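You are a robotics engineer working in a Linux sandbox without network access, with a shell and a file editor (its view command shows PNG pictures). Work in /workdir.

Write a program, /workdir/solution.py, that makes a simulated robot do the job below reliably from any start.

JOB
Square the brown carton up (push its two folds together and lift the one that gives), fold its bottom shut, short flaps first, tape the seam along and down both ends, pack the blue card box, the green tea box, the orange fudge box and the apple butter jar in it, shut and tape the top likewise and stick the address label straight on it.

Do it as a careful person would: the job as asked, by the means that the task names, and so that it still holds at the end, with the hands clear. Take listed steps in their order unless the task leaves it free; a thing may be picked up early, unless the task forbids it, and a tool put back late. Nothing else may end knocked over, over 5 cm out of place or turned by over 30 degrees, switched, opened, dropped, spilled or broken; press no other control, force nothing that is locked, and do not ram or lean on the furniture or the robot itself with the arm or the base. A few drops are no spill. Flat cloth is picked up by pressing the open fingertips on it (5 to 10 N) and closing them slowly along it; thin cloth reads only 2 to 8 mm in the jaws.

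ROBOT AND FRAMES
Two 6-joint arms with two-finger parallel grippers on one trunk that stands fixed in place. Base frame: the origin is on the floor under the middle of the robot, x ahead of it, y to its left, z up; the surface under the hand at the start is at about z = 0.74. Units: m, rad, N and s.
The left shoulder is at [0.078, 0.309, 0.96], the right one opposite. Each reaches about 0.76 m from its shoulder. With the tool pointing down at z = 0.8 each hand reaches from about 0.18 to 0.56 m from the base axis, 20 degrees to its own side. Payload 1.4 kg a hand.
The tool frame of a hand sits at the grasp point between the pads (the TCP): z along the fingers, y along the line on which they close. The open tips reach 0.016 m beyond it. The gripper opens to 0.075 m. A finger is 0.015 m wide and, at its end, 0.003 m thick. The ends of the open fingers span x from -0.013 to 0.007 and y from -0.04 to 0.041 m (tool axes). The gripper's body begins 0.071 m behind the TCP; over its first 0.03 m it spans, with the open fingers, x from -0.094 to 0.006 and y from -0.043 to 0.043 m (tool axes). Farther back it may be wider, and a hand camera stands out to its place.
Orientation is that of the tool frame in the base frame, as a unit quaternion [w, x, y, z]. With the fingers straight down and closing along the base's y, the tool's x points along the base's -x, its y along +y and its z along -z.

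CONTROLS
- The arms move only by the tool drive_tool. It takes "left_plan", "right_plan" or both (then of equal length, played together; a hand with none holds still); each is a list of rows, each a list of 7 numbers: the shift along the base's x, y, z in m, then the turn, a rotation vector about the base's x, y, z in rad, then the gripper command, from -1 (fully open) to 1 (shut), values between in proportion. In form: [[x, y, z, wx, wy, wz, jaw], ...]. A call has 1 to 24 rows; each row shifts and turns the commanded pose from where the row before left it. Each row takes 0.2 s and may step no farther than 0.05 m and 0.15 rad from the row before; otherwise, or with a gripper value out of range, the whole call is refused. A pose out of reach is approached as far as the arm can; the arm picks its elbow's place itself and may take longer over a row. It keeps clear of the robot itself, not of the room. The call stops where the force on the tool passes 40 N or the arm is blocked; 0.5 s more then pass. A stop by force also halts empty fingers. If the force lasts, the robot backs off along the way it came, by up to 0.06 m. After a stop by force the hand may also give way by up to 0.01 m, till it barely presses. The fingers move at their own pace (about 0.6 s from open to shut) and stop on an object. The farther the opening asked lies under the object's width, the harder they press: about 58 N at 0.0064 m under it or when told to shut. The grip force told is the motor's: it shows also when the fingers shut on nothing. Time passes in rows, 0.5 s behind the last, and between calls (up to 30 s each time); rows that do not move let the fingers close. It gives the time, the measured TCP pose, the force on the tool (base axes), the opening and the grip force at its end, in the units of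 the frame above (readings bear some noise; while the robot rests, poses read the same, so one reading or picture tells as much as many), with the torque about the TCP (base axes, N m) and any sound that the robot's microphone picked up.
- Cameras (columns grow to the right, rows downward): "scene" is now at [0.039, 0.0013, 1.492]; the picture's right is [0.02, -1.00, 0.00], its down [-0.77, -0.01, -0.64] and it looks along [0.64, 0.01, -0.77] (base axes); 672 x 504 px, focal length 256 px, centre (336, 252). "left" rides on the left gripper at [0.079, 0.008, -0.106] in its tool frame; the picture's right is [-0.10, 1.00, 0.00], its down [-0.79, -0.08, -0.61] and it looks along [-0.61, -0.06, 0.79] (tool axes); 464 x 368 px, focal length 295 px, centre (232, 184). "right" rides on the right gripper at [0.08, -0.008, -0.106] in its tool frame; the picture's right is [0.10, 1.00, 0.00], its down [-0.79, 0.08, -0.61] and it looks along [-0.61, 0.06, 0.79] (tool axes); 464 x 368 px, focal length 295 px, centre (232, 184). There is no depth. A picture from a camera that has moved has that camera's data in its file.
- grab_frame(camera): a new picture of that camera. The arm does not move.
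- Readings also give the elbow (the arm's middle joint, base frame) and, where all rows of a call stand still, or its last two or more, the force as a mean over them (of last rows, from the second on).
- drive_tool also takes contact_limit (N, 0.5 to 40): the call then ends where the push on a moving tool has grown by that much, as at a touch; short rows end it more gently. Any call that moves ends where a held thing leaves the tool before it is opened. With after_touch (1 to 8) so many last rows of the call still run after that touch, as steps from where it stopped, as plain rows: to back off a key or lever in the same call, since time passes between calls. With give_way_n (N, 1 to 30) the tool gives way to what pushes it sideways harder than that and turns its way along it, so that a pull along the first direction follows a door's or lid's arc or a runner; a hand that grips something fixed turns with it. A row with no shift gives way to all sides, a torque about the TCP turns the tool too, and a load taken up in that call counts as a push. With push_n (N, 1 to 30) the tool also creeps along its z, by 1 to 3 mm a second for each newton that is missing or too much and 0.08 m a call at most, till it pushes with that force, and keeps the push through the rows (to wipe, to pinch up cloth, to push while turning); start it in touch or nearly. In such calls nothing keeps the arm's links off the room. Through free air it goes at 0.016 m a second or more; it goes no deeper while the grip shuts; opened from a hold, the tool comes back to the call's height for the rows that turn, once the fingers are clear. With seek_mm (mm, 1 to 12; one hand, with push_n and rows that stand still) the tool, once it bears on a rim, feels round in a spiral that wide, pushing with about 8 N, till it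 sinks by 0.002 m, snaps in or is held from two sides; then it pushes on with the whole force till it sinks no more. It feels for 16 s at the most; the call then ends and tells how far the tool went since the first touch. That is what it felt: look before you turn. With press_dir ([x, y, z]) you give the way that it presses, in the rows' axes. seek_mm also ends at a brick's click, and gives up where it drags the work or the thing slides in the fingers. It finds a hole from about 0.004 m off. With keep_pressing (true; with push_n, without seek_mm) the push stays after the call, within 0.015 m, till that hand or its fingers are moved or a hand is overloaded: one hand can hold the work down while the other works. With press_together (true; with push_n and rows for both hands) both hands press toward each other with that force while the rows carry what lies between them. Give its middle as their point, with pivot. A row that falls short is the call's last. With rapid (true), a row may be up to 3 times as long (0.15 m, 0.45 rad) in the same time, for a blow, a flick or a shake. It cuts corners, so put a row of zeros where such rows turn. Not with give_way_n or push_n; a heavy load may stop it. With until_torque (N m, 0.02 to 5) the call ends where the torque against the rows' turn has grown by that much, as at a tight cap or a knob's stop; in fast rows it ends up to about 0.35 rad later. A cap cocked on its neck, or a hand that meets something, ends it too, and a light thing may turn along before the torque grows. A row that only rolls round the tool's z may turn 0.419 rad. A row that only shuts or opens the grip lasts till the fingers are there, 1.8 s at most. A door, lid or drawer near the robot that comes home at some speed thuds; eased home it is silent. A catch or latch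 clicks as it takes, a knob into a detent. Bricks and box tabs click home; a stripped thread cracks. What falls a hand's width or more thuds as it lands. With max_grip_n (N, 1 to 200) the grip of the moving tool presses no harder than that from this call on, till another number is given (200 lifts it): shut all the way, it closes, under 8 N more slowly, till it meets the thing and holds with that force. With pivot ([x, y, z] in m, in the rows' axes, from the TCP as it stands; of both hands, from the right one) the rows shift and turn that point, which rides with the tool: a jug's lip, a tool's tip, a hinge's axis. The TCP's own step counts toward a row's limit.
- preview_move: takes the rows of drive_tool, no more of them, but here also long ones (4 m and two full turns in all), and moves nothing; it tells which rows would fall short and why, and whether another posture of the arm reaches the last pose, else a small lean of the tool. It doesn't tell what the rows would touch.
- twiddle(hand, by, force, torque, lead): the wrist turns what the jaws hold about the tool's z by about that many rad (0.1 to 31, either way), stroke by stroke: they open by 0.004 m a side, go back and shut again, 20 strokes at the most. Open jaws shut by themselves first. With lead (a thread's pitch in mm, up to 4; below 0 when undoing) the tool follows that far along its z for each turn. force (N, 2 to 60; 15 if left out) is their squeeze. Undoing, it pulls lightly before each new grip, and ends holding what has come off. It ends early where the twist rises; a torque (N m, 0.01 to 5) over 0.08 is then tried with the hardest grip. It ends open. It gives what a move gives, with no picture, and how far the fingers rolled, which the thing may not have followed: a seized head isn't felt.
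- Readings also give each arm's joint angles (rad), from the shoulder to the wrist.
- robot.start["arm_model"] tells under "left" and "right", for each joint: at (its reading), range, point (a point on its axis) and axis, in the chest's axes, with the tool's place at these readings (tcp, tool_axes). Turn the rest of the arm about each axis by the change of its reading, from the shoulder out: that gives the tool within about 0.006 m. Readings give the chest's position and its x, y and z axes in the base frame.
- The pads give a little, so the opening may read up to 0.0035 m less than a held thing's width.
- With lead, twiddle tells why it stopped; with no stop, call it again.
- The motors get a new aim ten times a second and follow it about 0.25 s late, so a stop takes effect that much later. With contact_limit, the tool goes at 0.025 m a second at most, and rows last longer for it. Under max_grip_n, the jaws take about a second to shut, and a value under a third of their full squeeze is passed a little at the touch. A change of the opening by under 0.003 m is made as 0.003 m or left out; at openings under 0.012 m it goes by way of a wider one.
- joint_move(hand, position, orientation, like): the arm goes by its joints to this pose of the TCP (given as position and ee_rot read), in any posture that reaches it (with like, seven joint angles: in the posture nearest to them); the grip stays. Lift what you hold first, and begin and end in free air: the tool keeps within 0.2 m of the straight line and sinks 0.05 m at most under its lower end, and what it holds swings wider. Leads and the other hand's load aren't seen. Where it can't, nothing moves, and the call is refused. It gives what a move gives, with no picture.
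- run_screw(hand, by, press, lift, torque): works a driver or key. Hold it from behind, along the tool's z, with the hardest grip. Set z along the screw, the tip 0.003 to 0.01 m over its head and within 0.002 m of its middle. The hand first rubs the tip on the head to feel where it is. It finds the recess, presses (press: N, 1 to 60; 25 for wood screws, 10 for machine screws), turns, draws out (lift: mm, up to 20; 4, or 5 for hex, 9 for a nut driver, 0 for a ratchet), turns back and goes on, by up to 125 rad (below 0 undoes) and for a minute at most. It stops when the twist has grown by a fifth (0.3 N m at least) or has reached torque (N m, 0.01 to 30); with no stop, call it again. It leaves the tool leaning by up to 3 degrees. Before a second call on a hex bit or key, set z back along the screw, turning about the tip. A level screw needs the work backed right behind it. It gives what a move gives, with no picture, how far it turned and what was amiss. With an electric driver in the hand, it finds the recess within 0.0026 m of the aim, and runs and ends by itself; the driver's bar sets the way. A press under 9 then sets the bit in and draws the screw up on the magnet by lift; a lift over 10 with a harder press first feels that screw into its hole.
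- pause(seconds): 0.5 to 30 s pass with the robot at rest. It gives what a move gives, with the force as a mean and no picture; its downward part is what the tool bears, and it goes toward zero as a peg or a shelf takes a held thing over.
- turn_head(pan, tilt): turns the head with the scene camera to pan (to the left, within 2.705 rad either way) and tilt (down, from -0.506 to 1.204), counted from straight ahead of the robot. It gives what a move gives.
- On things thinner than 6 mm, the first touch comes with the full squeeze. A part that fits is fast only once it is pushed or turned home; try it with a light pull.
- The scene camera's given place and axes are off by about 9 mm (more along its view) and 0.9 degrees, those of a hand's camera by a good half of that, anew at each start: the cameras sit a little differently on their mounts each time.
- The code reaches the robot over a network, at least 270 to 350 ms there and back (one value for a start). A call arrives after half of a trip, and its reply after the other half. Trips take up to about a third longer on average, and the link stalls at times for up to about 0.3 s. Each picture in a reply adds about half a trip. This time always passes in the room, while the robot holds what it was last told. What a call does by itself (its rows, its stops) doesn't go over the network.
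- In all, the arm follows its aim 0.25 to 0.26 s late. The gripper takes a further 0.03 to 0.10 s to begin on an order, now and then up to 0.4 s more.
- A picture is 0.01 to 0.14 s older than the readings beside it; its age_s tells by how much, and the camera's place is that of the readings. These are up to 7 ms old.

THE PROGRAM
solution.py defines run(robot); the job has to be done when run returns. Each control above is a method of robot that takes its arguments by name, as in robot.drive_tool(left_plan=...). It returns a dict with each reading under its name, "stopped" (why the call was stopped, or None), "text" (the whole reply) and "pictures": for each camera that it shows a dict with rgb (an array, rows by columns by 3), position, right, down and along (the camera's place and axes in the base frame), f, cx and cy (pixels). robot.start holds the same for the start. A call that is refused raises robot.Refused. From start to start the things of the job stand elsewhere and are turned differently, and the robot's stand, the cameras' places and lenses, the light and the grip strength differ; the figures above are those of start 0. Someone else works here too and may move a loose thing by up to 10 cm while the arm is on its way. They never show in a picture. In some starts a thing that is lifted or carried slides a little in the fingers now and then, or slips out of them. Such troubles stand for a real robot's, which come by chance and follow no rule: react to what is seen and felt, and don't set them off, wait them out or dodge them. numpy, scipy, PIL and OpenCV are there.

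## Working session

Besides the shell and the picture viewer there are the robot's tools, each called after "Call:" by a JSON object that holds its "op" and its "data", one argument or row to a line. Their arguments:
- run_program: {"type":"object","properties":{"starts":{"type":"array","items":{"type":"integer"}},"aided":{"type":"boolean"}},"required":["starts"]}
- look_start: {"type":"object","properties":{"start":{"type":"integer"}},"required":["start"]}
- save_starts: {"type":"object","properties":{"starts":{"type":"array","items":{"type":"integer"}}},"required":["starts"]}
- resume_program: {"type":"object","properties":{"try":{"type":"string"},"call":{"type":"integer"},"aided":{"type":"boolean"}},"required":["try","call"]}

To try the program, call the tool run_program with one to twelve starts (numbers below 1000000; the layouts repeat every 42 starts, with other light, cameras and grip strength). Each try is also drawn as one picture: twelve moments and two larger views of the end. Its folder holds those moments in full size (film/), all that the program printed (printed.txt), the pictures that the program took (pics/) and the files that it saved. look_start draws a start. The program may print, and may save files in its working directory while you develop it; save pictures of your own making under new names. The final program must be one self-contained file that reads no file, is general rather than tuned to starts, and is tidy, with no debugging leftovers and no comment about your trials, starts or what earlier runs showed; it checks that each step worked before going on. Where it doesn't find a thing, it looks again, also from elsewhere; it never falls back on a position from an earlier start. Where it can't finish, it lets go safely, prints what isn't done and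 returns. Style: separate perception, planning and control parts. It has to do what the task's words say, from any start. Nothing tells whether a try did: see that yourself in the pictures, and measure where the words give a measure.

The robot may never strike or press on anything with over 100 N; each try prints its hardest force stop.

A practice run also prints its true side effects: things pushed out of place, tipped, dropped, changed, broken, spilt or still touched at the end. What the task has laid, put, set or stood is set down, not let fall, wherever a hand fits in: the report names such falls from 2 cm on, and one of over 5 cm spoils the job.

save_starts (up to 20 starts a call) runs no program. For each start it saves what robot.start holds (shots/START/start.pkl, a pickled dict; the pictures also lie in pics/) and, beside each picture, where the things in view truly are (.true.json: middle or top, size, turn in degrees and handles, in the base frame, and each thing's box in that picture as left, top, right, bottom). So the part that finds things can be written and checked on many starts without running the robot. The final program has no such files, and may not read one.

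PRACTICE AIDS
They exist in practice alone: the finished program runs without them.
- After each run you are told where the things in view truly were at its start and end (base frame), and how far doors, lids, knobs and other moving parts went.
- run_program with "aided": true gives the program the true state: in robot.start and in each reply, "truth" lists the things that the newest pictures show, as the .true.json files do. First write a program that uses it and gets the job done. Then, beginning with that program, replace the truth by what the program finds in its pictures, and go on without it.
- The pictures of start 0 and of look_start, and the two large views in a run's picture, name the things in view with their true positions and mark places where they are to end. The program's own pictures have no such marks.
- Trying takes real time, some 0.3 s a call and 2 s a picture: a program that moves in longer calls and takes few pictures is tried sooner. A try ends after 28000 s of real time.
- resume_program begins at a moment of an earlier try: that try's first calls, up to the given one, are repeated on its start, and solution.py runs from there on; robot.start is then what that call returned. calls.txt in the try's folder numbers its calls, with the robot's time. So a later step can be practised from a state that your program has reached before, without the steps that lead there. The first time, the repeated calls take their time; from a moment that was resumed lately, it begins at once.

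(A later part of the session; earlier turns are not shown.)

```bash
cd /workdir
cat > t1.py <<'E'
from t_places import *
for n in range(42):
    S=scene(n); print(n,'tb %.2f %.2f'%(S.table.x,S.table.y),'lf',f(S.leaflet),'fd',f(S.feeder),'gun',f(S.gun),'ct',f(S.carton),' '.join(g.name[0]+'(%.0f,%.0f)'%(g.x*100,g.y*100) for g in S.goods.values())) if n in (0,6,10,13,17,18,23,26,31,36,38,40,41) else 0
E
python t1.py; export OMP_NUM_THREADS=1; timeout 500 python t_places.py 38 40 41
```

```text
0 tb 0.31 -0.25 lf 75 -29  -4 fd 74   3  -8 gun 67 -65   0 ct 49 -22  -7 b(44,-0) g(46,16) o(56,6) a(57,27)
6 tb 0.19 -0.30 lf 60 -25 -10 fd 49   1   0 gun 57 -65   9 ct 42 -27  -8 b(31,-7) g(25,18) o(35,22) a(34,4)
10 tb 0.27 -0.35 lf 73 -37   0 fd 64  -1   0 gun 64 -70  11 ct 47 -27   0 b(39,-6) g(34,7) o(48,11) a(50,-5)
13 tb 0.26 -0.36 lf 64 -35  -3 fd 67  -7   0 gun 62 -72   0 ct 41 -29  -6 b(38,-10) g(36,4) o(54,2) a(48,-9)
17 tb 0.17 -0.21 lf 53 -23  -5 fd 51  13 -10 gun 56 -64 -12 ct 31  -5  12 b(37,15) g(26,29) o(42,27) a(52,25)
18 tb 0.32 -0.29 lf 75 -36  -3 fd 73   5  14 gun 68 -72   0 ct 52 -29   5 b(40,-10) g(54,2) o(42,9) a(61,-11)
23 tb 0.22 -0.32 lf 68 -32   0 fd 55   7  32 gun 58 -70   0 ct 37 -27  -1 b(36,-6) g(39,4) o(56,-6) a(36,21)
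26 tb 0.32 -0.29 lf 79 -29  -2 fd 72   8  26 gun 68 -68   0 ct 44 -25  11 b(60,8) g(48,4) o(57,21) a(54,-7)
31 tb 0.17 -0.14 lf 57  -9   7 fd 53  24 -20 gun 53 -51   0 ct 38  -8 -19 b(24,12) g(25,26) o(36,22) a(47,11)
36 tb 0.15 -0.22 lf 55 -20   2 fd 55  14 -22 gun 55 -50  31 ct 32 -19  18 b(39,-0) g(30,28) o(41,18) a(40,9)
38 tb 0.29 -0.19 lf 76 -21  -1 fd 67  12  24 gun 65 -58   0 ct 50 -15 -13 b(37,5) g(47,18) o(51,6) a(66,-1)
40 tb 0.22 -0.25 lf 61 -24   2 fd 56   7  23 gun 58 -61   0 ct 37 -18   3 b(31,2) g(30,24) o(44,24) a(41,8)
41 tb 0.22 -0.30 lf 67 -34   1 fd 61   0  10 gun 62 -71   2 ct 41 -25  14 b(33,-1) g(37,12) o(46,-0) a(61,16)
38 45 -17  -5 | 45 -13  34 | 47 -13  10 | 45 -17  28      gun 60 -61  20 clear bL pack BGOA 24s
40 42 -21 -10 | 45 -13  34 | 47 -15   0 | 45 -19  28      gun 58 -64  20 clear aLbL pack bGOa 26s
41  !! {'the left hand has no room for the move': 149, 'there is no room to move the thing': 546, 'the right hand has no reach for the move': 37, 'the left hand has no reach for the move': 58, 'the right hand has no room for the move': 19, "the place is too near the table's edge": 284} ['choose_places', 'cheapest'] 33s
```

```bash
cd /workdir && cat why.py; cat t_map.py | head -50; sed -n 1,75p src/20_robot.py
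```

```text
import core
from core import *
_choose=core.choose
def explain(costs,*phases):
    arm=phases[0][1].arm
    M=np.array([p.aims()[1].min(-1) for _,p in phases]); m=M.min(0)
    ok=np.flatnonzero(m>.02)
    if not len(ok):
        i=m.argmax(); k=M[:,i].argmin(); q,mm=phases[k][1][i].aims(); j=mm.argmin()
        print(arm.name,'no reach: best variant',i,'phase',k,'key',j,'margin %.2f'%m[i],q[j].round(2)); return _choose(costs,*phases)
    C=np.array([r.clearance(arm,p[ok].joints()[0],p.gaps.max(),p.held).min(-1) for r,p in phases]); c=C.min(0)
    tot=np.ravel(costs)[ok]+4*np.maximum(1-m[ok]/.25,0)**2+np.where(c>0,tightness(c),100-c*100)
    n=tot.argmin(); i=ok[n]; k=C[:,n].argmin(); r,p=phases[k]; p=p[i]; q=p.joints()[0]; j=r.clearance(arm,q,p.gaps.max(),p.held).argmin()
    ce,ra=arm.balls(q[j],p.gaps.max(),p.held); best=(9,)
    for name,B,skip in(('fix',[PLATFORM,TRUNK],0),('box',r.boxes,0),('touch',r.touched,1)):
        for b,box in enumerate(B):
            d=box.distance(ce)-ra
            if skip: d[:FINGER_BALLS]=9; d[len(HAND):-14]=9
            best=min(best,(round(d.min(),3),name,b,int(d.argmin())))
    for rad,tree in r.balls:
        d=tree.query(ce)[0]-ra-rad-.008; best=min(best,(round(d.min(),3),'arm',0,int(d.argmin())))
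    b=best[3]; ball=HAND[b,:3] if b<len(HAND) else 'held' if b<len(ra)-14 else 'link%d'%(b-len(ra)+14)
    print(arm.name,'variant',LAST[:,i,0],'of',len(ok),'own %.1f margin %.2f (ph %d)'%(np.ravel(costs)[i],m[i],M[:,i].argmin()),'phase',k,'key',j,float(best[0]),best[1:3],ball)
    return _choose(costs,*phases)
_choices=core.choices
def ch(*v):
    global LAST; LAST=_choices(*v); return LAST
def on(): core.choose=explain; core.choices=ch
def off(): core.choose=_choose; core.choices=_choices
if __name__=='__main__':
    import sys,t_map; on()
    for a in sys.argv[1:]:
        n,c=a.split(':'); print('--',a)
        try: print('cost %.1f'%t_map.F[n](Carton(*eval(c))).cost)
        except Setback as e: print(e)
from core import *
import sys,time
np.set_printoptions(precision=3,suppress=True,linewidth=200)
room=Room([],Table(.15,-.2,0).boxes())
def closing(c): return plan_steadying(c,c,room)+(p:=plan_short_flaps(c,room,plan_steadying(c,c,room).paths[2][-1:]))+plan_long_flaps(c,room,p.paths[2])
S=lambda c,shut:replace(c,standing=True,shear=90,tail_shut=shut)
SH=dict(near=90,far=90,left=90,right=90)
def either(f): return cheapest([(0,a) for a in ARMS],f)[1]
F={'steady1':lambda c:plan_steadying(S(c,False),S(c,False),room),'steady2':lambda c:plan_steadying(S(c,True),S(c,True),room),'sq':lambda c:plan_squaring(c,room),
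 'raise1':lambda c:either(lambda a:plan_raising(a,replace(c,shear=90),Carton(.435,-.11,34),room)),
 'raise1to':lambda c:either(lambda a:plan_raising(a,Carton(.443,-.15,2,shear=90),c,room)),
 'raise3':lambda c:either(lambda a:plan_raising(a,replace(c,shear=90,tail_shut=True),Carton(.435,-.15,28),room)),
 'close1':lambda c:closing(S(c,False)),'close2':lambda c:closing(S(c,True)),
 'tape1':lambda c:plan_taping(S(c,False),GUN_GRASP,room),'tape2':lambda c:plan_taping(S(c,True),GUN_GRASP,room),
 'pack':lambda c:sum((plan_packing(replace(g,x=c.x-.08,y=c.y+.24,yaw=120),S(c,True),room) for g in GOODS),Plan()),'label':lambda c:plan_labelling(Feeder(.6,.14,0),replace(S(c,True),**SH),room),
 'gun':lambda c:plan_gun_lift(Gun(c.x+.1,c.y-.4,c.yaw),room),
 'tumble':lambda c:plan_tumble(replace(S(c,False),**SH),Carton(.43,-.11,10),room),
 'tumbleto':lambda c:plan_tumble(replace(S(Carton(.40,-.13,30),False),**SH),c,room)}
def show(name,yaws,xs=np.arange(.33,.52,.03),ys=np.arange(-.04,-.26,-.03)):
    t=time.time(); print(name,'yaws',yaws,'y',ys)
    for x in xs:
        row=[]
        for yaw in yaws:
            for y in ys:
                try: row.append('%3.0f'%F[name](Carton(x,y,yaw)).cost)
                except Setback as e: e=str(e); row.append(' '+('l' if 'left' in e else 'r' if 'right' in e else 't')+('#' if 'room' in e else '.'))
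            row.append(' |')
        print('%.2f'%x,''.join(row))
    print('%.2f s each'%((time.time()-t)/len(xs)/len(ys)/len(yaws)))
if __name__=='__main__':
    for a in sys.argv[1:]:
        n,y=a.split(':'); show(n,eval(y+','))
# ======================================================================================
# Robot model
# ======================================================================================

DOWN = np.diag([-1.0, 1.0, -1.0])       # fingers down, closing along y, camera toward the robot
TIP = V(0, 0, 0.016)                    # fingertips in the tool frame
OPEN = 0.075
PLATFORM = BASE.box((-0.3, -0.45, 0.6), (0.16, 0.45, 0.893))
TRUNK = BASE.box((-0.1, -0.07, 0.8), (0.07, 0.07, 1.6))

# Balls round one half of a hand: x, y, z, radius and the share of the opening added to y.
HALF_HAND = np.array(
    [(0, .001, .013, .004, .5), (-.002, .003, -.003, .007, .5), (-.004, .005, -.022, .01, .5),
     (-.005, .009, -.042, .012, .5), (-.028, .008, -.048, .012, .5), (-.006, .011, -.06, .013, .5),
     (-.035, .011, -.062, .012, .5), (-.062, .011, -.066, .01, .5)]
    + [ball for x in (-.009, -.044, -.079)
       for ball in ((x, .03, -.086, .017, 0), (x, .016, -.08, .012, .5))])
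HAND = np.vstack([np.stack([HALF_HAND, HALF_HAND * (1, -1, 1, 1, -1)], 1).reshape(-1, 5),
                  [(-.044, 0, -.115, .032, 0), (-.044, 0, -.15, .032, 0), (.08, 0, -.11, .018, 0),
                   (.045, 0, -.115, .009, 0), (.015, 0, -.115, .009, 0)]])
# The ends of the shut fingers: back and front edge, half the thickness and z of some sections.
SECTIONS = [np.array([(x, y, z) for x in (back, front) for y in (-half, half)])
            for back, front, half, z in ((-.005, .005, .002, .016), (-.011, .006, .004, .006),
                                         (-.028, .006, .011, -.019), (-.058, .006, .02, -.045))]
SHUT_FINGERS = [np.vstack(pair) for pair in zip(SECTIONS, SECTIONS[1:])]
FINGER_BALLS = 8                        # the first balls of HAND cover the ends of the fingers


class Arm:
    """Kinematics and bulk of one arm; every method also takes stacks of poses.

    Joints are told as the motors read them. The links stand otherwise, by their sag and by errors
    (of each joint's zero, then of the arm's place) that are found by calibration.
    """

    LOW = V(-2.583, -1.536, 0.035, -1.536, 0.035, -2.059)
    HIGH = V(3.019, 2.059, 3.054, 1.536, 3.107, 2.059)
    STIFFNESS = V(80, 80, 80, 10, 10, 10)
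    FLEX = V(0, 0.0008, 0.0009, 0.007, 0.017, 0)
    UPPER, FORE, CRANK, LINK = 0.264, np.hypot(0.245, 0.06), np.arctan2(0.06, 0.245), 0.074
    WRIST_TO_TCP = V(0.0439, 0, 0.1663)
    RADII = V(0.032, 0.035, 0.04, 0.075, 0.05, 0.033, 0.036, 0.03, *[0.04] * 6)
    PARKED = V(-1.5, -0.4, 1.95, 0.9, np.pi / 2, 0)

    def __init__(self, name, side):
        self.name, self.side = name, side
        self.root = V(0.06, 0.3 * side, 0.96)
        self.errors = np.zeros(9)

    def sag(self, joints):
        _, lift, bend, nod, sway, _ = np.moveaxis(joints, -1, 0)
        pitch = lift + bend + nod - np.pi / 2
        at_nod = np.cos(pitch) * (1.09 + 0.62 * np.sin(sway))
        at_bend = at_nod + 4.9 * np.sin(lift + bend - self.CRANK)
        return self.FLEX * np.stack([0 * lift, at_bend + 8.4 * np.sin(lift), at_bend, at_nod,
                                     0.62 * np.cos(sway) * np.sin(pitch), 0 * lift], -1)

    def chain(self, joints, errors=None):
        """TCP, tool axes, and a point on and the direction of each joint's axis."""
        errors = self.errors if errors is None else errors
        tcp, turn, points, axes = self.ideal(joints + errors[:6] + self.sag(joints))
        return tcp + errors[6:], turn, points + errors[6:], axes

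    def ideal(self, joints):
        """The chain as the robot reckons it."""
        swing, lift, bend, nod, sway, roll = np.moveaxis(joints, -1, 0)[..., None]
        out = turned(Rz(np.degrees(-self.side * swing[..., 0])), V(1, 0, 0))
        across = np.cross(UP, out)
        shoulder = self.root + 0.02 * out
        elbow = shoulder + self.UPPER * (np.sin(lift) * out + np.cos(lift) * UP)
        fore = lift + bend - self.CRANK
        knuckle = elbow + self.FORE * (np.sin(fore) * out + np.cos(fore) * UP)
        pitch = lift + bend + nod - np.pi / 2
        link, top = np.cos(pitch) * out - np.sin(pitch) * UP, np.sin(pitch) * out + np.cos(pitch) * UP
        wrist = knuckle + self.LINK * link
```

```bash
cd /workdir && export OMP_NUM_THREADS=1; timeout 500 python t_map.py sq:-15,-5,5 > m1.txt & 
cd /workdir && cat > t1.py <<'E'
from t_places import *
import traceback,why
def tr(f):
    try: return '%.1f'%f().cost
    except Setback as e: return str(e)+' '+str([fr.name for fr in traceback.extract_tb(e.__traceback__)][2:4])
for n in (17,36,41,6):
    S=scene(n); loose=[S.carton,S.gun,*S.goods.values()]; room=S.room(*loose)
    print('layout',n)
    for x in np.arange(.345,.5,.03):
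        row=''
        for yaw in (-15,-5,5):
          for y in np.arange(-.07,-.30,-.03):
            c=Carton(x,y,yaw); ch='.'
            try: resting(S.table, c.frame.at(V(-0.146, -0.111), V(0, -0.29), 0), 0.012)
            except Setback: ch='e'
            sp=room.space(np.vstack([replace(c, shear=s).points() for s in (2, 60, 100, 140)])).min()
            if sp<=0: ch='#'
            row+=' '+ch
          row+=' |'
        print('%.3f'%x,row)
E
python t1.py; wait; cat m1.txt
```

```text
layout 17
0.345  # # # # # # # e | # . . . . . . . | # # . . . . . . |
0.375  # . . . . . e e | # . . . . . . . | # # # # # # # # |
0.405  # # # # # # # # | # . . # # # # # | # # # # # # # # |
0.435  # # # # # # # # | # # # # # # # # | # # # # # # # # |
0.465  # # # # # # # # | # # # # # # # # | # # # # # # # # |
0.495  # # # # # # # # | # # # # # # # # | # # # # # # # # |
layout 36
0.345  # # # # # # # e | . . . . . . . . | . . . . . . . . |
0.375  . . . . . . . . | . . . . . . . . | # . . . . . . . |
0.405  # # # # # # # # | # # # # . . . . | # # . . . . . . |
0.435  # # # # # # # # | # # # # # # # # | # # # # # # # # |
0.465  # # # # # # # # | # # # # # # # # | # # # # # # # # |
0.495  # # # # # # # # | # # # # # # # # | # # # # # # # # |
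layout 41
0.345  # # # # # # # e | e e e e e e e e | e e e e e e e e |
0.375  e e e e e e e e | e e e e e e e e | e e e e e e e e |
0.405  # # # # # e e e | # . # . . . . . | . . . . . . . . |
0.435  # # # # # . . . | # # # # # # . . | # # # # . . . . |
0.465  # # # # # . . . | # # # # # # . . | # # # # # # . . |
0.495  # # # # # . . . | # # # # # # . . | # # # # # # . . |
layout 6
0.345  # # # # # # # e | # # # # # e e e | # # # # # # e e |
0.375  # # # # # e e e | # # # # # . . . | # # # # # # . . |
0.405  # # # # # . . . | # # # # # . . . | # # # # # # . . |
0.435  # # # # # . . . | # # # # # . . . | # # # # # # # # |
0.465  # # # # # # # # | # # # # # # # # | # # # # # # # # |
0.495  # # # # # # # # | # # # # # # # # | # # # # # # # # |
sq yaws (-15, -5, 5) y [-0.04 -0.07 -0.1  -0.13 -0.16 -0.19 -0.22 -0.25]
0.33  l# l# l# l# l# l# l# l# | l# l# l# l# l# l# l# l# | l# l# l# l# l# l# l# l# |
0.36  l# l# l# l# l# l# l# l# | l# l# l# l# l# l# l# l# | l# l# l# l# l# l# l# l# |
0.39  r# r# r# r# r# 11  8 l# | l# l# l# l# l# l# l# l# | l# l# l# l# l# l# l# l# |
0.42   8  8  8  8  8  7  4  5 | r# r#  3  3  4  6  8 l# | r#  5  6  6  9 l# l# l# |
0.45  r#  6  6  7  3  3  3  2 |  6  6  2  2  2  3  4  6 |  6  2  3  3  5  7  9 l# |
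0.48  r# r#  6  6  7  7  2  2 |  7  6  6  7  2  2  3  4 |  6  6  2  2  4 r#  6  6 |
0.51  r# r# r# r#  6  6  7  7 |  7  7  7  7  7  8 10  3 |  6  7  8 r# r# r#  3  5 |
0.02 s each
```

```bash
cd /workdir && export OMP_NUM_THREADS=1; cat > t1.py <<'E'
from t_places import *
import traceback,why
def tr(f):
    try: return '%.1f'%f().cost
    except Setback as e: return str(e)[4:22]+' '+str([fr.name[5:] for fr in traceback.extract_tb(e.__traceback__) if fr.name.startswith('plan_')][-1:])
print(scene(1).gun)
S=scene(6); loose=[S.carton,S.gun,*S.goods.values()]; room=S.room(*loose)
for c in [(.42,-.19,28),(.44,-.21,28),(.42,-.17,22),(.42,-.23,34)]:
    c=Carton(*c,standing=True,shear=90,tail_shut=True)
    print(f(c),tr(lambda:plan_sealing(c,S.table,room)),'|',tr(lambda:plan_stowing(GOODS[1],c,room)),'|',tr(lambda:plan_labelling(S.feeder,replace(c,**SHUT),S.room(S.feeder,*loose))))
why.on(); tr(lambda:plan_labelling(S.feeder,replace(c,**SHUT),S.room(S.feeder,*loose))); why.off()
S=scene(41); loose=[S.carton,S.gun,*S.goods.values()]; room=S.room(*loose); up=Carton(.45,-.15,34,standing=True,shear=90)
for c in [(.42,-.19,-5),(.42,-.15,0),(.41,-.15,-5),(.44,-.25,-5),(.45,-.25,-15),(.45,-.27,-10),(.43,-.23,-15),(.43,-.25,-20)]:
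    c=Carton(*c)
    print(f(c),tr(lambda:plan_squaring(c,room)),'|',[tr(lambda:plan_raising(a,replace(c,shear=90),up,room)) for a in ARMS],tr(lambda:plan_drag(S.carton,c,room)))
why.on()
for x in (.405,.395): tr(lambda:plan_squaring(Carton(x,-.12,-5),Room([],S.table.boxes())))
E
python t1.py; sed -n '/^def plan_raising/,/^def flap_keys/p' src/60_scripts.py
```

```text
Gun(x=np.float64(0.553764379985944), y=np.float64(-0.55), yaw=0)
42 -19  28 24.8 | 1.2 | left hand has no r ['labelling']
44 -21  28 18.7 | 1.9 | left hand has no r ['labelling']
42 -17  22 e is no room to mo ['steadying'] | 1.3 | left hand has no r ['labelling']
42 -23  34 25.0 | 1.2 | left hand has no r ['labelling']
left variant [-15. -90.   1.] of 8 own 1.0 margin 0.19 (ph 0) phase 0 key 0 -0.0 ('fix', 1) link3
42 -19  -5 e is no room to mo ['squaring'] | ['3.3', "right hand has no  ['raising']"] left hand has no r ['drag']
42 -15   0 e is no room to mo ['squaring'] | ["e is no room to mo ['raising']", "right hand has no  ['raising']"] left hand has no r ['drag']
41 -15  -5 e is no room to mo ['squaring'] | ["e is no room to mo ['raising']", "right hand has no  ['raising']"] left hand has no r ['drag']
44 -25  -5 10.3 | ['2.6', "right hand has no  ['raising']"] left hand has no r ['drag']
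45 -25 -15 4.8 | ['3.8', "right hand has no  ['raising']"] left hand has no r ['drag']
45 -27 -10 5.1 | ['2.6', "right hand has no  ['raising']"] left hand has no r ['drag']
43 -23 -15 7.3 | ['2.6', "right hand has no  ['raising']"] left hand has no r ['drag']
43 -25 -20 4.3 | ['2.8', "right hand has no  ['raising']"] left hand has no r ['drag']
left variant [ 21. -25.   0.] of 12 own 2.1 margin 0.97 (ph 0) phase 0 key 2 0.009 ('fix', 0) [-0.1 -0.  -0.1]
right variant [-8. 25.] of 12 own 1.6 margin 0.29 (ph 2) phase 1 key 20 0.031 ('arm', 0) [ 0.1  0.  -0.1]
left variant [ 21. -40.   0.] of 12 own 2.9 margin 0.72 (ph 0) phase 0 key 2 0.001 ('fix', 0) [-0.1 -0.  -0.1]
right variant [ -8. -25.] of 12 own 1.6 margin 0.30 (ph 2) phase 1 key 20 0.03 ('arm', 0) [ 0.1  0.  -0.1]
def plan_raising(arm, tube, target, room):
    """Hook the upper lead flap of the lying carton, pinch it and stand the carton on its tail."""
    tail = Carton.WALL / 2 + (0.002 if tube.tail_shut else Carton.FLAP)
    high = Carton.WIDE + Carton.CARD
    askew, first, last, along = choices((0, 25, 38, 50), (30, 40), (88, 81), (0, 0.04))
    hinge = vectors(-tail - Carton.WALL / 2, arm.side * along, high - Carton.CARD / 2)
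    turn = Rz(-arm.side * askew) @ tilted(90, 0, -90 * arm.side)

    def tipped(angles, shares, lift=0.0):
        """Frames on the edge on which the carton stands."""
        frames = tube.toward(target, shares)
        return frames.child(vectors(tail * (1 - shares) - high / 2 * shares, 0, lift), Ry(angles))

    def phase(angles, shares, lift=0.0, over=0.0, back=0.0, gap=OPEN):
        """The hand tips from its first to its last pitch; beyond that the flap bends."""
        edge = tipped(angles, shares, lift).place(hinge) + tipped(np.minimum(angles, last), shares).along(-Carton.FLAP, 0, 0)
        points = vectors(0.012, 0, over) - np.asarray(back)[..., None] * turn[..., 2]
        return room, Path(arm, points, turn, gap, spot=NIL).within(Frame(edge, tipped(np.clip(angles, first, last), shares).axes))
    parts = np.linspace(0, 1, 7)
    gaps = np.interp(parts, (0, 0.5, 1), (OPEN, 0.022, 0.014))      # narrow before the carton topples by itself
    plan = choose((askew / 55) ** 2 + (first - 30) / 25 + (88 - last) / 7 + 12 * along,
                  phase(0, 0, over=V(0.02, 0.025), back=V(0.06, 0)),
                  phase(first * parts, 0, over=gaps / 2 - 0.0015, gap=gaps),
                  phase(first, 0, over=0.002, gap=0),
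                  phase(first + (last - first) * parts, parts, 0.004 + 0.006 * (parts > 0), gap=0),
                  phase(last + (90 - last) * parts, 1, 0.004 - 0.01 * parts, gap=0),
                  phase(90, 1, over=0.012, back=V(0, 0.045)))
    shares = V(0, 0, 0.3, 0.6, 1, 1)
    body = tube.frame.child(V(tail, 0, 0)).local(tube.points())
    return plan + sweep(room, tipped(V(15, 35, 45, 55, 70, 90), shares).place(body[:, None]))


def plan_ends(frames, room, rise=0.05):
    """Clamp the carton's end walls between the edges of the outer pads and take it through frames."""
    plan = Plan()
    first, last = (Frame(frames.origin[i], frames.axes[i]) for i in (0, -1))
    for arm in ARMS:
        inward, lean = choices((35, 28, 42), range(-10, 61, 10))

        def phase(frame, out, up=0.0, force=0.0):
            return room, Path(arm, vectors(0, arm.side * (Carton.LONG / 2 + 0.0018 + out), up),
                              tilted(lean, -arm.side * inward), OPEN, vectors(0, -arm.side * force, 0.13 * force),
                              (0, arm.side * OPEN / 2, 0.014)).within(frame)
        plan += choose((inward - 35) ** 2 / 100 + (lean / 70) ** 2,
                       phase(first, V(0.03, 0.015, 0, 0), V(rise, 0, 0, 0), V(0, 0, 0, 5)),
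                       phase(frames, 0, 0, 5),
                       phase(last, V(0, 0.015, 0.03), V(0, 0, rise)))
        room = room.beside(plan.paths[1])
    return plan


def plan_tumble(carton, tube, room):
    """Lift the carton by its upper near corners, so that it swings over, and lay it on its far wall."""
    angles = np.arange(0, 91, 7.5)
    shares = ramp(angles, 5, 45)
    half = (Carton.WIDE + Carton.CARD) / 2
    lift = np.interp(angles, (0, 15, 40, 50, 85, 90), (0, 0.01, 0.01, -0.003, -0.003, 0))
    pivots = carton.toward(tube, shares).child(
        vectors(half * (1 - shares) - (Carton.WALL / 2 + Carton.FLAP) * shares, 0, lift))
    tipped = pivots.child(NIL, Ry(angles))
    grips = Frame(tipped.at(0.022 - 2 * half, 0, carton.rim.origin[2] - TABLE_Z - 0.02), pivots.axes)
    body = carton.frame.child(V(half, 0, 0)).local(carton.points())
    return plan_ends(grips, room) + sweep(room, tipped.place(body[:, None]))


def plan_shift(carton, target, room):
    """Slide the shut carton along the table."""
    frames = carton.toward(target, np.linspace(0, 1, 5))
    return (plan_ends(frames.child(V(0, 0, carton.rim.origin[2] - TABLE_Z - 0.025)), room)
            + sweep(room, frames.place(carton.frame.local(carton.points())[:, None])))


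def flap_keys(outward, angles, lever, along, clear=0.005, force=1.0):
```

```bash
cd /workdir && export OMP_NUM_THREADS=1; cat > t1.py <<'E'
from t_places import *
import traceback,why
S=scene(6); loose=[S.carton,S.gun,*S.goods.values()]; room=S.room(*loose)
for x in (.36,.39,.42,.45):
    row=''
    for yaw in (15,28,45,60,80):
        for y in (-.14,-.17,-.2,-.23):
            c=Carton(x,y,yaw,standing=True,shear=90,tail_shut=True,**SHUT)
            try: row+='%3.0f'%plan_labelling(S.feeder,c,S.room(S.feeder,*loose)).cost
            except Setback as e: e=str(e); row+=' '+e[4]+('#' if 'room' in e else '.')
        row+=' |'
    print(x,row)
c=Carton(.44,-.21,28,standing=True,shear=90,tail_shut=True,**SHUT)
def ex(costs,*phases):
    arm=phases[0][1].arm
    for i in range(0,len(phases[0][1].points)):
        if why.LAST[2,i,0]<0: continue
        print(why.LAST[:,i,0],['%.2f/%.3f'%(p[i].aims()[1].min(),r.clearance(arm,p[i].joints()[0],p.gaps.max()).min()) for r,p in phases])
    raise Setback
why.on(); core.choose=ex
try: plan_labelling(S.feeder,c,S.room(S.feeder,*loose))
except Setback: pass
E
python t1.py
```

```text
0.36  l# l# l# l# | l# l# l# l# | l# l# l# l# | l# l# l# l# | l# l# l# l# |
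0.39  l# l# l# l# | l# l# l# l# | l# l# l# l# | l# l# l# l# | l# l# l# l# |
0.42  l# l# l# l# | l# l# l# l# | l# l# l# l# | l# l# l# l# | l# l# l# l# |
0.45  l# l# l# l# | l# l# l# l# | l# l# l# l# | l# l# l# l# | l# l# l# l# |
[  0. -90.   1.] ['0.40/-0.017', '0.40/-0.011', '0.41/0.012', '0.40/0.011']
[ 0. 90.  1.] ['0.09/-0.026', '0.10/-0.021', '0.64/0.012', '0.64/0.011']
[ 15. -90.   1.] ['0.04/-0.028', '0.09/-0.023', '0.24/0.012', '0.19/0.012']
[15. 90.  1.] ['-0.27/-0.028', '-0.20/-0.017', '0.81/0.012', '0.77/0.012']
[-15. -90.   1.] ['0.19/-0.000', '0.19/-0.000', '0.56/0.009', '0.56/0.011']
[-15.  90.   1.] ['-0.48/-0.009', '-0.48/0.000', '0.50/0.012', '0.50/0.012']
[ 30. -90.   1.] ['-0.27/-0.033', '-0.19/-0.023', '-0.00/0.012', '-0.12/0.012']
[30. 90.  1.] ['-0.38/-0.012', '-0.30/-0.007', '0.42/0.014', '0.51/0.015']
[-30. -90.   1.] ['-0.20/-0.027', '-0.48/-0.015', '0.71/0.002', '0.71/0.005']
[-30.  90.   1.] ['-0.91/-0.018', '-0.80/-0.019', '0.34/0.012', '0.32/0.012']
[ 45. -90.   1.] ['-0.40/-0.024', '-0.32/-0.016', '-0.44/0.012', '-0.70/0.012']
[45. 90.  1.] ['-0.24/0.026', '-0.17/0.029', '-0.25/0.026', '-0.19/0.026']
```

```bash
cd /workdir && export OMP_NUM_THREADS=1; python - <<'E'
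from ed import *
sub('60',"askew, roll, half = choices((0, 15, -15, 30, -30, 45), (-90, 90), (-1, 1))","askew, roll, half, lean = choices((0, 15, -15, 30, -30, 45), (-90, 90), (-1, 1), (78, 68, 58))")
sub('60',"turn = Rz(-askew) @ tilted(78, 0, roll)","turn = Rz(-askew) @ tilted(lean, 0, roll)")
sub('60',"plan = choose((askew / 15) ** 2 + (roll > 0) / 2,","plan = choose((askew / 15) ** 2 + (roll > 0) / 2 + ((78 - lean) / 10) ** 2,")
sub('60','''    lean, roll, x, inward = choices((0, 10, 20), range(-60, 61, 30), (-0.01, -0.07), (0, 0.04))
''','''    lean, over, roll, x, inward = choices((0, 15, 28), (0, 20), (-45, 0, 45), (-0.07, -0.01, 0.05), (-0.02, 0.04))
''')
sub('60','''heights), tilted(lean, 0, roll), 0,
                    downward(7 * (heights < 0.01))).within(frames)
        plan += choose((lean / 25) ** 2 + (roll / 100) ** 2 - 3 * x + 5 * inward, (room.beside(*plan), path))''','''heights), tilted(lean, -arm.side * over, roll),
                    0, downward(7 * (heights < 0.01))).within(frames)
        plan += choose((lean / 25) ** 2 + (over / 25) ** 2 + (roll / 100) ** 2 + 3 * abs(x) + 5 * abs(inward),
                       (room.beside(*plan), path))''')
sub('65','''    options = around(replace(start, x=0.45, y=-0.14, yaw=0), xs, ys, range(-15, 16, 5), (0.1, 0.1, 25))
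    flat, square = cheapest([(-1.5, start)] + options, squaring, 25)''','''    options = around(replace(start, x=0.45, y=-0.14, yaw=0), np.arange(0.395, 0.53, 0.01), np.arange(-0.29, -0.02, 0.02),
                     range(-20, 16, 5), (0.1, 0.1, 25))
    options = [(cost + (max(flat.y - table.y - 0.14, 0) / 0.04) ** 2, flat) for cost, flat in [(-1.5, start)] + options]
    flat, square = cheapest(options, squaring, 30)''')
between('65','def plan_clearing(','def plan_passing','''def plan_clearing(good, scene, places):
    """The nearest place for a good that is out of the way, and the move there."""
    room = scene.room(good)

    def clearing(target, margin):
        resting(scene.table, target.points(), margin / 3)
        if room.space(target.points()).min() < margin + 0.005 or places.in_the_way(target, margin):
            raise Setback(f'there is no place for the {good.name}')
        return by_either_hand(lambda arm: plan_move(arm, good, target, room))
    options = around(good, np.arange(0.23, 0.68, 0.02), np.arange(-0.02, 0.46, 0.02), good.yaw + good.turns(45), (0.2, 0.2, 120))
    with suppress(Setback):
        return cheapest(options, lambda target: clearing(target, 0.03), 6)
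    return cheapest(options, lambda target: clearing(target, 0.015), 12)


''')
sub('65',"    yaws = good.yaw + np.arange(-90, 91, 30)\n","    yaws = good.yaw + good.turns(30)\n")
sub('30','''    def hulls(self):
        """Of the jar, only the lid."""''','''    def turns(self, step):
        """Angles by which it is worth turning."""
        return V(0) if self.round else np.arange(-90, 91, step)

    def hulls(self):
        """Of the jar, only the lid."""''')
E
python build.py >/dev/null; (timeout 570 python t_places.py 6 10 13 23 0 26 > p0.txt & timeout 570 python t_places.py 41 17 36 31 40 > p1.txt; wait); cat p0.txt p1.txt | sort -n
```

```text
 0 49 -22  -7 | 45 -13  34 | 48 -13  10 | 45 -17  28 stay gun 60 -64  20 clear bL pack BGOA 60s
 6 42 -27 -20 | 39 -17  22 | 45 -17   0 | 44 -19  34      gun 55 -66  20 clear aLbL pack bGOa 59s
10 46 -23 -10 | 45 -13  34 | 45 -11  10 | 45 -15  28      gun 58 -66  20 clear gLaLbL pack  !! {"the place is too near the table's edge": 270, 'there is no place for the blue card box': 498, 'the right hand has no reach for the move': 2} ['plan_passing', 'cheapest'] 30s
13 45 -23 -10 | 45 -13  34 | 47 -13  10 | 45 -15  28      gun 48 -66  30 clear gLoLaLbL pack BGOA 31s
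17  !! {"the place is too near the table's edge": 6, 'there is no room to move the thing': 1533, 'the right hand has no reach for the move': 12, 'the right hand has no room for the move': 13, 'the left hand has no room for the move': 5} ['choose_places', 'cheapest'] 89s
23 46 -19  -5 | 45 -13  34 | 47 -15   0 | 45 -15  28      gun 55 -66  20 clear gLoLbL pack BgOA 27s
26 49 -15   0 | 45 -13  34 | 48 -13  10 | 45 -17  28      gun 60 -64  20 clear gLaR pack BGOA 51s
31 40 -27 -20 | 40 -13  28 | 47 -13  10 | 44 -17  28      gun 50 -64  30 clear  pack bGOA 34s
36  !! {'there is no room to move the thing': 1469, 'the right hand has no reach for the move': 17, 'the left hand has no room for the move': 75, 'the right hand has no room for the move': 8} ['choose_places', 'cheapest'] 55s
40 43 -21 -10 | 45 -13  34 | 47 -15   0 | 45 -15  28      gun 58 -64  20 clear aLbR pack bGOA 33s
41 45 -23 -10 | 45 -13  34 | 45 -13  20 | 45 -15  28      gun 58 -66  20 clear gLoLbL pack BgOA 35s
```

```bash
cd /workdir && export OMP_NUM_THREADS=1; cat > t1.py <<'E'
from t_places import *
import traceback,why
def tr(f):
    try: return '%.1f'%f().cost
    except Setback as e: return str(e)[4:22]+' '+str([fr.name[5:] for fr in traceback.extract_tb(e.__traceback__) if fr.name.startswith('plan_')][-1:])
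for n,C in ((17,[(.395,-.12,-5),(.395,-.16,-5),(.395,-.2,-5),(.385,-.2,-10)]),(36,[(.405,-.15,0),(.405,-.19,-5),(.415,-.15,0),(.395,-.2,-10)])):
  S=scene(n); loose=[S.carton,S.gun,*S.goods.values()]; room=S.room(*loose); up=Carton(.40,-.13,28,standing=True,shear=90)
  for c in C:
    c=Carton(*c); why.on(); a=tr(lambda:plan_squaring(c,room)); why.off()
    print(n,f(c),a,'|',[tr(lambda:plan_raising(a,replace(c,shear=90),up,room)) for a in ARMS],tr(lambda:plan_drag(S.carton,c,room)))
E
python t1.py
```

```text
left variant [ 21. -40.   0.] of 12 own 2.9 margin 0.72 (ph 0) phase 0 key 2 0.001 ('fix', 0) [-0.1 -0.  -0.1]
right variant [ -8. -25.] of 12 own 1.6 margin 0.30 (ph 2) phase 1 key 20 0.03 ('arm', 0) [ 0.1  0.  -0.1]
17 40 -12  -5 14.0 | ["e is no room to mo ['raising']", "right hand has no  ['raising']"] 0.5
left variant [ 21. -40.   0.] of 12 own 2.9 margin 0.88 (ph 0) phase 0 key 2 0.001 ('fix', 0) [-0.1 -0.  -0.1]
right variant [ 0. 25.] of 12 own 1.0 margin 0.34 (ph 2) phase 1 key 6 0.021 ('fix', 0) [ 0.1  0.  -0.1]
17 40 -16  -5 13.0 | ["e is no room to mo ['raising']", "right hand has no  ['raising']"] 0.5
left variant [ 25. -40.  -0.] of 12 own 1.0 margin 1.14 (ph 2) phase 0 key 2 -0.018 ('fix', 1) link3
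17 40 -20  -5 left hand has no r ['squaring'] | ["e is no room to mo ['raising']", "right hand has no  ['raising']"] 1.0
left variant [ 25. -40.  -0.] of 12 own 1.0 margin 1.11 (ph 0) phase 0 key 2 -0.018 ('fix', 0) [-0.1 -0.  -0.1]
17 38 -20 -10 left hand has no r ['squaring'] | ["e is no room to mo ['raising']", "right hand has no  ['raising']"] 1.0
left variant [ 21. -40.   0.] of 12 own 2.9 margin 0.92 (ph 0) phase 0 key 2 0.005 ('fix', 1) link3
right variant [0. 0.] of 12 own 0.0 margin 0.32 (ph 2) phase 1 key 20 0.043 ('arm', 0) [ 0.1  0.  -0.1]
36 40 -15   0 10.2 | ["e is no room to mo ['raising']", "right hand has no  ['raising']"] 1.1
left variant [ 21. -40.   0.] of 12 own 2.9 margin 1.04 (ph 0) phase 0 key 2 0.003 ('fix', 1) link3
right variant [0. 0.] of 12 own 0.0 margin 0.31 (ph 2) phase 1 key 5 0.026 ('fix', 0) [ 0.1  0.  -0.1]
36 40 -19  -5 13.7 | ["e is no room to mo ['raising']", "right hand has no  ['raising']"] 1.4
left variant [ 21. -40.   0.] of 12 own 2.9 margin 0.94 (ph 0) phase 0 key 2 0.009 ('fix', 1) link3
right variant [0. 0.] of 12 own 0.0 margin 0.32 (ph 2) phase 1 key 20 0.044 ('arm', 0) [ 0.1  0.  -0.1]
36 42 -15   0 e is no room to mo ['squaring'] | ["e is no room to mo ['raising']", "right hand has no  ['raising']"] 1.4
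left variant [ 21. -40.   0.] of 12 own 2.9 margin 1.01 (ph 0) phase 0 key 2 0.005 ('fix', 0) [-0.1 -0.  -0.1]
right variant [ 0. 25.] of 12 own 1.0 margin 0.32 (ph 2) phase 1 key 6 0.03 ('fix', 0) [ 0.1  0.  -0.1]
36 40 -20 -10 12.9 | ["e is no room to mo ['raising']", "right hand has no  ['raising']"] 2.4
```

```bash
cd /workdir && python - <<'E'
from ed import *
sub('65','''    needed: np.ndarray

    def in_the_way(self, thing, margin=0.02):
        return min((box.distance(self.needed[:, :3]) - self.needed[:, 3]).min() for box in thing.boxes()) < margin
''','''    needed: np.ndarray
''')
sub('65','''def plan_sealing(''','''def in_the_way(thing, needed, margin=0.02):
    """Whether a thing comes near any of some balls (x, y, z, radius)."""
    return min((box.distance(needed[:, :3]) - needed[:, 3]).min() for box in thing.boxes()) < margin


def plan_sealing(''')
sub('65',"if places.in_the_way(target):","if in_the_way(target, places.needed):")
sub('65',"def plan_clearing(good, scene, places):","def plan_clearing(good, scene, needed):")
sub('65',"places.in_the_way(target, margin)","in_the_way(target, needed, margin)")
sub('65',"SPRUNG = dict(SHUT, near=53.0, far=53.0)\n","SPRUNG = dict(SHUT, near=53.0, far=53.0)\nSTAGE = np.array([(0.33, 0.06, TABLE_Z, 0.085)])        # where the left hand passes goods to the right\n")
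sub('65','''def plan_clearing(''','''def plan_gun_return(gun, home, room):
    """The place nearest to where the gun first lay to which it can be slid back."""
    options = [(share, Gun(*(V(*astuple(home)) * (1 - share) + V(*astuple(gun)) * share))) for share in np.linspace(0, 1, 9)]
    return cheapest(options, lambda target: plan_gun_slide(gun, target, room), 1)[0]


def plan_clearing(''')
sub('10',"from dataclasses import dataclass","from dataclasses import astuple, dataclass")
sub('80',"lambda: self.slide_gun(self.gun_home)}","self.return_gun}")
between('80','    def make_room(self):','    def park_gun','''    def return_gun(self):
        self.slide_gun(plan_gun_return(self.scene.gun, self.gun_home, self.room(self.scene.gun)))

    def clear(self, needed, *but):
        """Move the goods that stand where space is needed."""
        goods = self.scene.goods
        for name in sorted(goods, key=lambda name: -goods[name].y):
            if goods[name] not in but and in_the_way(goods[name], needed):
                self.park()
                good = goods[name] = self.eye.thing(goods[name])
                self.move(good, *plan_clearing(good, self.scene, needed))

    def make_room(self):
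        self.clear(self.places.needed)
        self.park_gun()

''')
sub('80','''        self.places = choose_places(self.scene)
''','''        self.places, self.gun_home = choose_places(self.scene), self.scene.gun
''')
sub('80','''                self.move(good, *plan_passing(good, scene))
                good = scene.goods[name]
''','''                good = self.fetch(good)
''')
sub('80','''    def pack(self, name):''','''    def fetch(self, good):
        """Bring a good to where the right hand can take it, and tell where it has got to."""
        try:
            passing = plan_passing(good, self.scene)
        except Setback:
            self.clear(STAGE, good)
            passing = plan_passing(good, self.scene)
        self.move(good, *passing)
        return self.scene.goods[good.name]

    def pack(self, name):''')
sub('t_places.py',"if P.in_the_way(g): S.goods[g.name],pl=plan_clearing(g,S,P)","if in_the_way(g,P.needed): S.goods[g.name],pl=plan_clearing(g,S,P.needed)")
sub('t_places.py',"except Setback: plan_passing(g,S); out+=name[0].upper()","""except Setback:
                try: plan_passing(g,S)
                except Setback:
                    for o in list(S.goods.values()):
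                        if o is not g and in_the_way(o,STAGE): S.goods[o.name],_=plan_clearing(o,S,STAGE); out+='(%s)'%o.name[0]
                    plan_passing(g,S)
                out+=name[0].upper()""")
E
python build.py; OMP_NUM_THREADS=1 timeout 200 python t_places.py 10; sed -n '/^def flap_keys/,/^GUN_GRASP/p' src/60_scripts.py
```

```text
10 46 -23 -10 | 45 -13  34 | 45 -11  10 | 45 -15  28      gun 58 -66  20 clear gLaLbL pack (g)BGOA 30s
def flap_keys(outward, angles, lever, along, clear=0.005, force=1.0):
    """Points, in the rim's frame, and pushes of a fingertip behind the flap on the given side."""
    short = outward[1] != 0
    hinge = outward * (Carton.LONG if short else Carton.WIDE) / 2 - short * 0.004 * UP
    angles, lever, along, clear, force = (np.asarray(value, float)[..., None]
                                          for value in (angles, lever, along, clear, force))
    blade, back = cosd(angles) * UP - sind(angles) * outward, cosd(angles) * outward + sind(angles) * UP
    moment = (0.12 + 0.1 * np.radians(angles)) * (1 if short else 1.5) * ramp(angles, -3, 12)
    push = force * moment / lever * (0.15 * ramp(angles, 90, 60) * blade - back)    # lest the tip slide to the hinge
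    return hinge + along * np.abs(np.cross(outward, UP)) + lever * blade + clear * back, push


NEAR, FAR, TO_LEFT, TO_RIGHT = V(-1, 0, 0), V(1, 0, 0), V(0, 1, 0), V(0, -1, 0)


def steadied(carton):
    return replace(carton, shear=90, right=38)


def plan_steadying(carton, target, room):
    """The right hand pinches its short flap, slides the carton to its place and folds the flap part way.

    That keeps the carton square; pushed on its flaps alone, it would fold flat again.
    """
    lean, along = choices((15, 5, 25), (0, -0.02, 0.02))
    frames = carton.toward(target, np.linspace(0, 1, 4)).child(carton.frame.local(carton.rim.origin))

    def phase(rim, angle, gap, rise=0.0):
        flap = rim.child(V(0, -Carton.LONG / 2, -0.004), Rx(-angle))
        return Path(RIGHT, vectors(along, 0, Carton.FLAP - 0.011 + rise), tilted(lean), gap, spot=NIL).within(flap)
    boxes = replace(target, near=0, far=0).boxes()
    placed = room.touching(*boxes[:5], boxes[6])
    return (choose(((lean - 15) / 20) ** 2,
                   (room.touching(*carton.boxes()), phase(carton.rim, carton.right, 0.06, V(0.045, 0))),
                   (room, phase(frames, carton.right, 0)),
                   (placed, phase(target.rim, V(12, 24, 36, 48, steadied(target).right), 0)),
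                   (placed, phase(target.rim, V(33, 29), 0.03, V(0, 0.045))))
            + sweep(room, frames.place(carton.rim.local(carton.points())[:, None])))


HOLD_GAP = 0.056


def plan_short_flaps(carton, room, *beside):
    """The left hand, astride the far flap, folds its short flap and holds it; the right bends its one well over."""
    rim, boxes = carton.rim, replace(carton, near=0, far=0).boxes()
    room = room.touching(*boxes[:4], boxes[4])
    askew, last = choices((0, -7, 7), (70, 64))

    def left(angle, clear=0.004, force=1.0, outside=0.012, extra=NIL):
        lever = np.interp(angle, (0, 90), (0.062, 0.047))
        points, pushes = flap_keys(TO_LEFT, angle, lever, Carton.WIDE / 2 + outside - HOLD_GAP, clear, force)
        turn = Rz(askew) @ tilted(0, -60 - (last - 60) * ramp(angle, 0, 90), -90)
        return room.beside(*beside), Path(LEFT, points, turn, HOLD_GAP, pushes + extra, (0.003, -HOLD_GAP / 2, 0.016)).within(rim)
    angles = np.linspace(-6, 90, 11)
    plan = choose((askew / 7) ** 2 + (70 - last) / 4, left(V(-6, -6), V(0.045, 0.015)), left(angles),
                  left(V(102), force=0, outside=0.005, extra=downward(15)))

    lean, inward, upright, roll = choices((15, 30, 45), (45, 32, 20), (8, 18), (90, 70, 50))
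    shared = room.touching(boxes[6]).beside(plan.paths[2])

    def right(angle, clear=0.005, force=1.0, shift=NIL):
        share = np.interp(angle, (0, 90, 140), (0, 0.6, 1))
        lever = np.interp(angle, (100, 150), (0.055, 0.062))
        points, pushes = flap_keys(TO_RIGHT, angle, lever, share * (upright - 8) / 500, clear, force)
        turn = tilted(lean + (upright - lean) * share, inward + (10 - inward) * ramp(angle, 30, 140), roll)
        return shared, Path(RIGHT, points + shift, turn, 0, pushes).within(rim)
    return plan + choose((lean / 60) ** 2 + ((45 - inward) / 25) ** 2 + ((90 - roll) / 50) ** 2,
                         right(V(10, 10), V(0.025, 0.012), 0, shift=np.outer((0.04, 0), UP)),
                         right(angles[2:], force=ramp(angles[2:], 20, 45)),
                         right(np.arange(100, 157, 8)),
                         right(V(145, 125, 100, 80, 70), V(0.005, 0.005, 0.005, 0.005, 0.03), 0))


def plan_long_flaps(carton, room, *beside):
    """The right hand folds the near flap and stays astride its edge; the left folds the far one and holds both."""
    rim, boxes = carton.rim, replace(carton, far=0).boxes()
    angles = np.r_[-6, np.arange(0, 91, 10)]
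    left_by, = choices((0, 10, -10, -20))
    shared = room.touching(*boxes[:4], boxes[6]).beside(*beside)

    def right(angle, clear=0.003, force=1.0, extra=NIL, shift=NIL):
        lever = np.interp(angle, (30, 90), (0.063, 0.05))
        points, pushes = flap_keys(NEAR, angle, lever, np.interp(angle, (35, 90), (0.03, 0.0)), clear, force)
        return shared, Path(RIGHT, points + shift, Rz(left_by) @ tilted(45, 0, 90), OPEN, pushes + extra,
                            (0, -OPEN / 2, 0.016)).within(rim)
    plan = choose((left_by / 12) ** 2,
                  right(V(-6, -6), V(0.035, 0.015), shift=np.outer((0.04, 0), UP)),
                  right(angles),
                  right(V(90), 0.002, 0, downward(12)),
                  right(V(90, 90), V(0.01, 0.05), 0, shift=np.outer((0.005, 0.03), NEAR)))

    askew, left_by = choices((0, -15, 15, -30), (-48, -40, -56))
    shared = room.touching(*boxes[:4]).beside(plan.paths[2])

    def left(angle, clear=0.003, force=1.0, extra=NIL):
        points, pushes = flap_keys(FAR, angle, 0.057, 0.06, clear, force)
        return shared, Path(LEFT, points, Rz(askew) @ tilted(0, left_by, -90), HOLD_GAP,
                            pushes + extra, (0, HOLD_GAP / 2, 0.016)).within(rim)
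    plan += choose((askew / 20) ** 2 + ((left_by + 48) / 12) ** 2,
                   left(V(-6), 0.01), left(angles), left(V(90), 0.002, 0, downward(17)))
    hold = plan.paths[-1]
    plan.paths[-1] = replace(hold, points=hold.tcp() + hold.turns @ TIP, spot=TIP)
    return plan


def plan_holding(carton, room):
    """The left hand presses down the long flaps, which have sprung back."""
    askew, left_by = choices((0, -15, 15, -30), (-48, -40, -56))
    path = Path(LEFT, vectors(-0.002, 0.06, V(0.085, 0.05, 0.002)), Rz(askew) @ tilted(0, left_by, -90), HOLD_GAP,
                downward([0, 0, 17])).within(carton.rim)
    return choose((askew / 20) ** 2 + ((left_by + 48) / 12) ** 2, (room.touching(*carton.boxes()[:4]), path))


GUN_GRASP = Frame(V(-0.197, 0.0325, Gun.MIDDLE - 0.004), tilted(8, 0, 180))
```

```bash
cd /workdir && python build.py e_job.py TRIES=3 ORACLE=False
```

```text
(no output)
```

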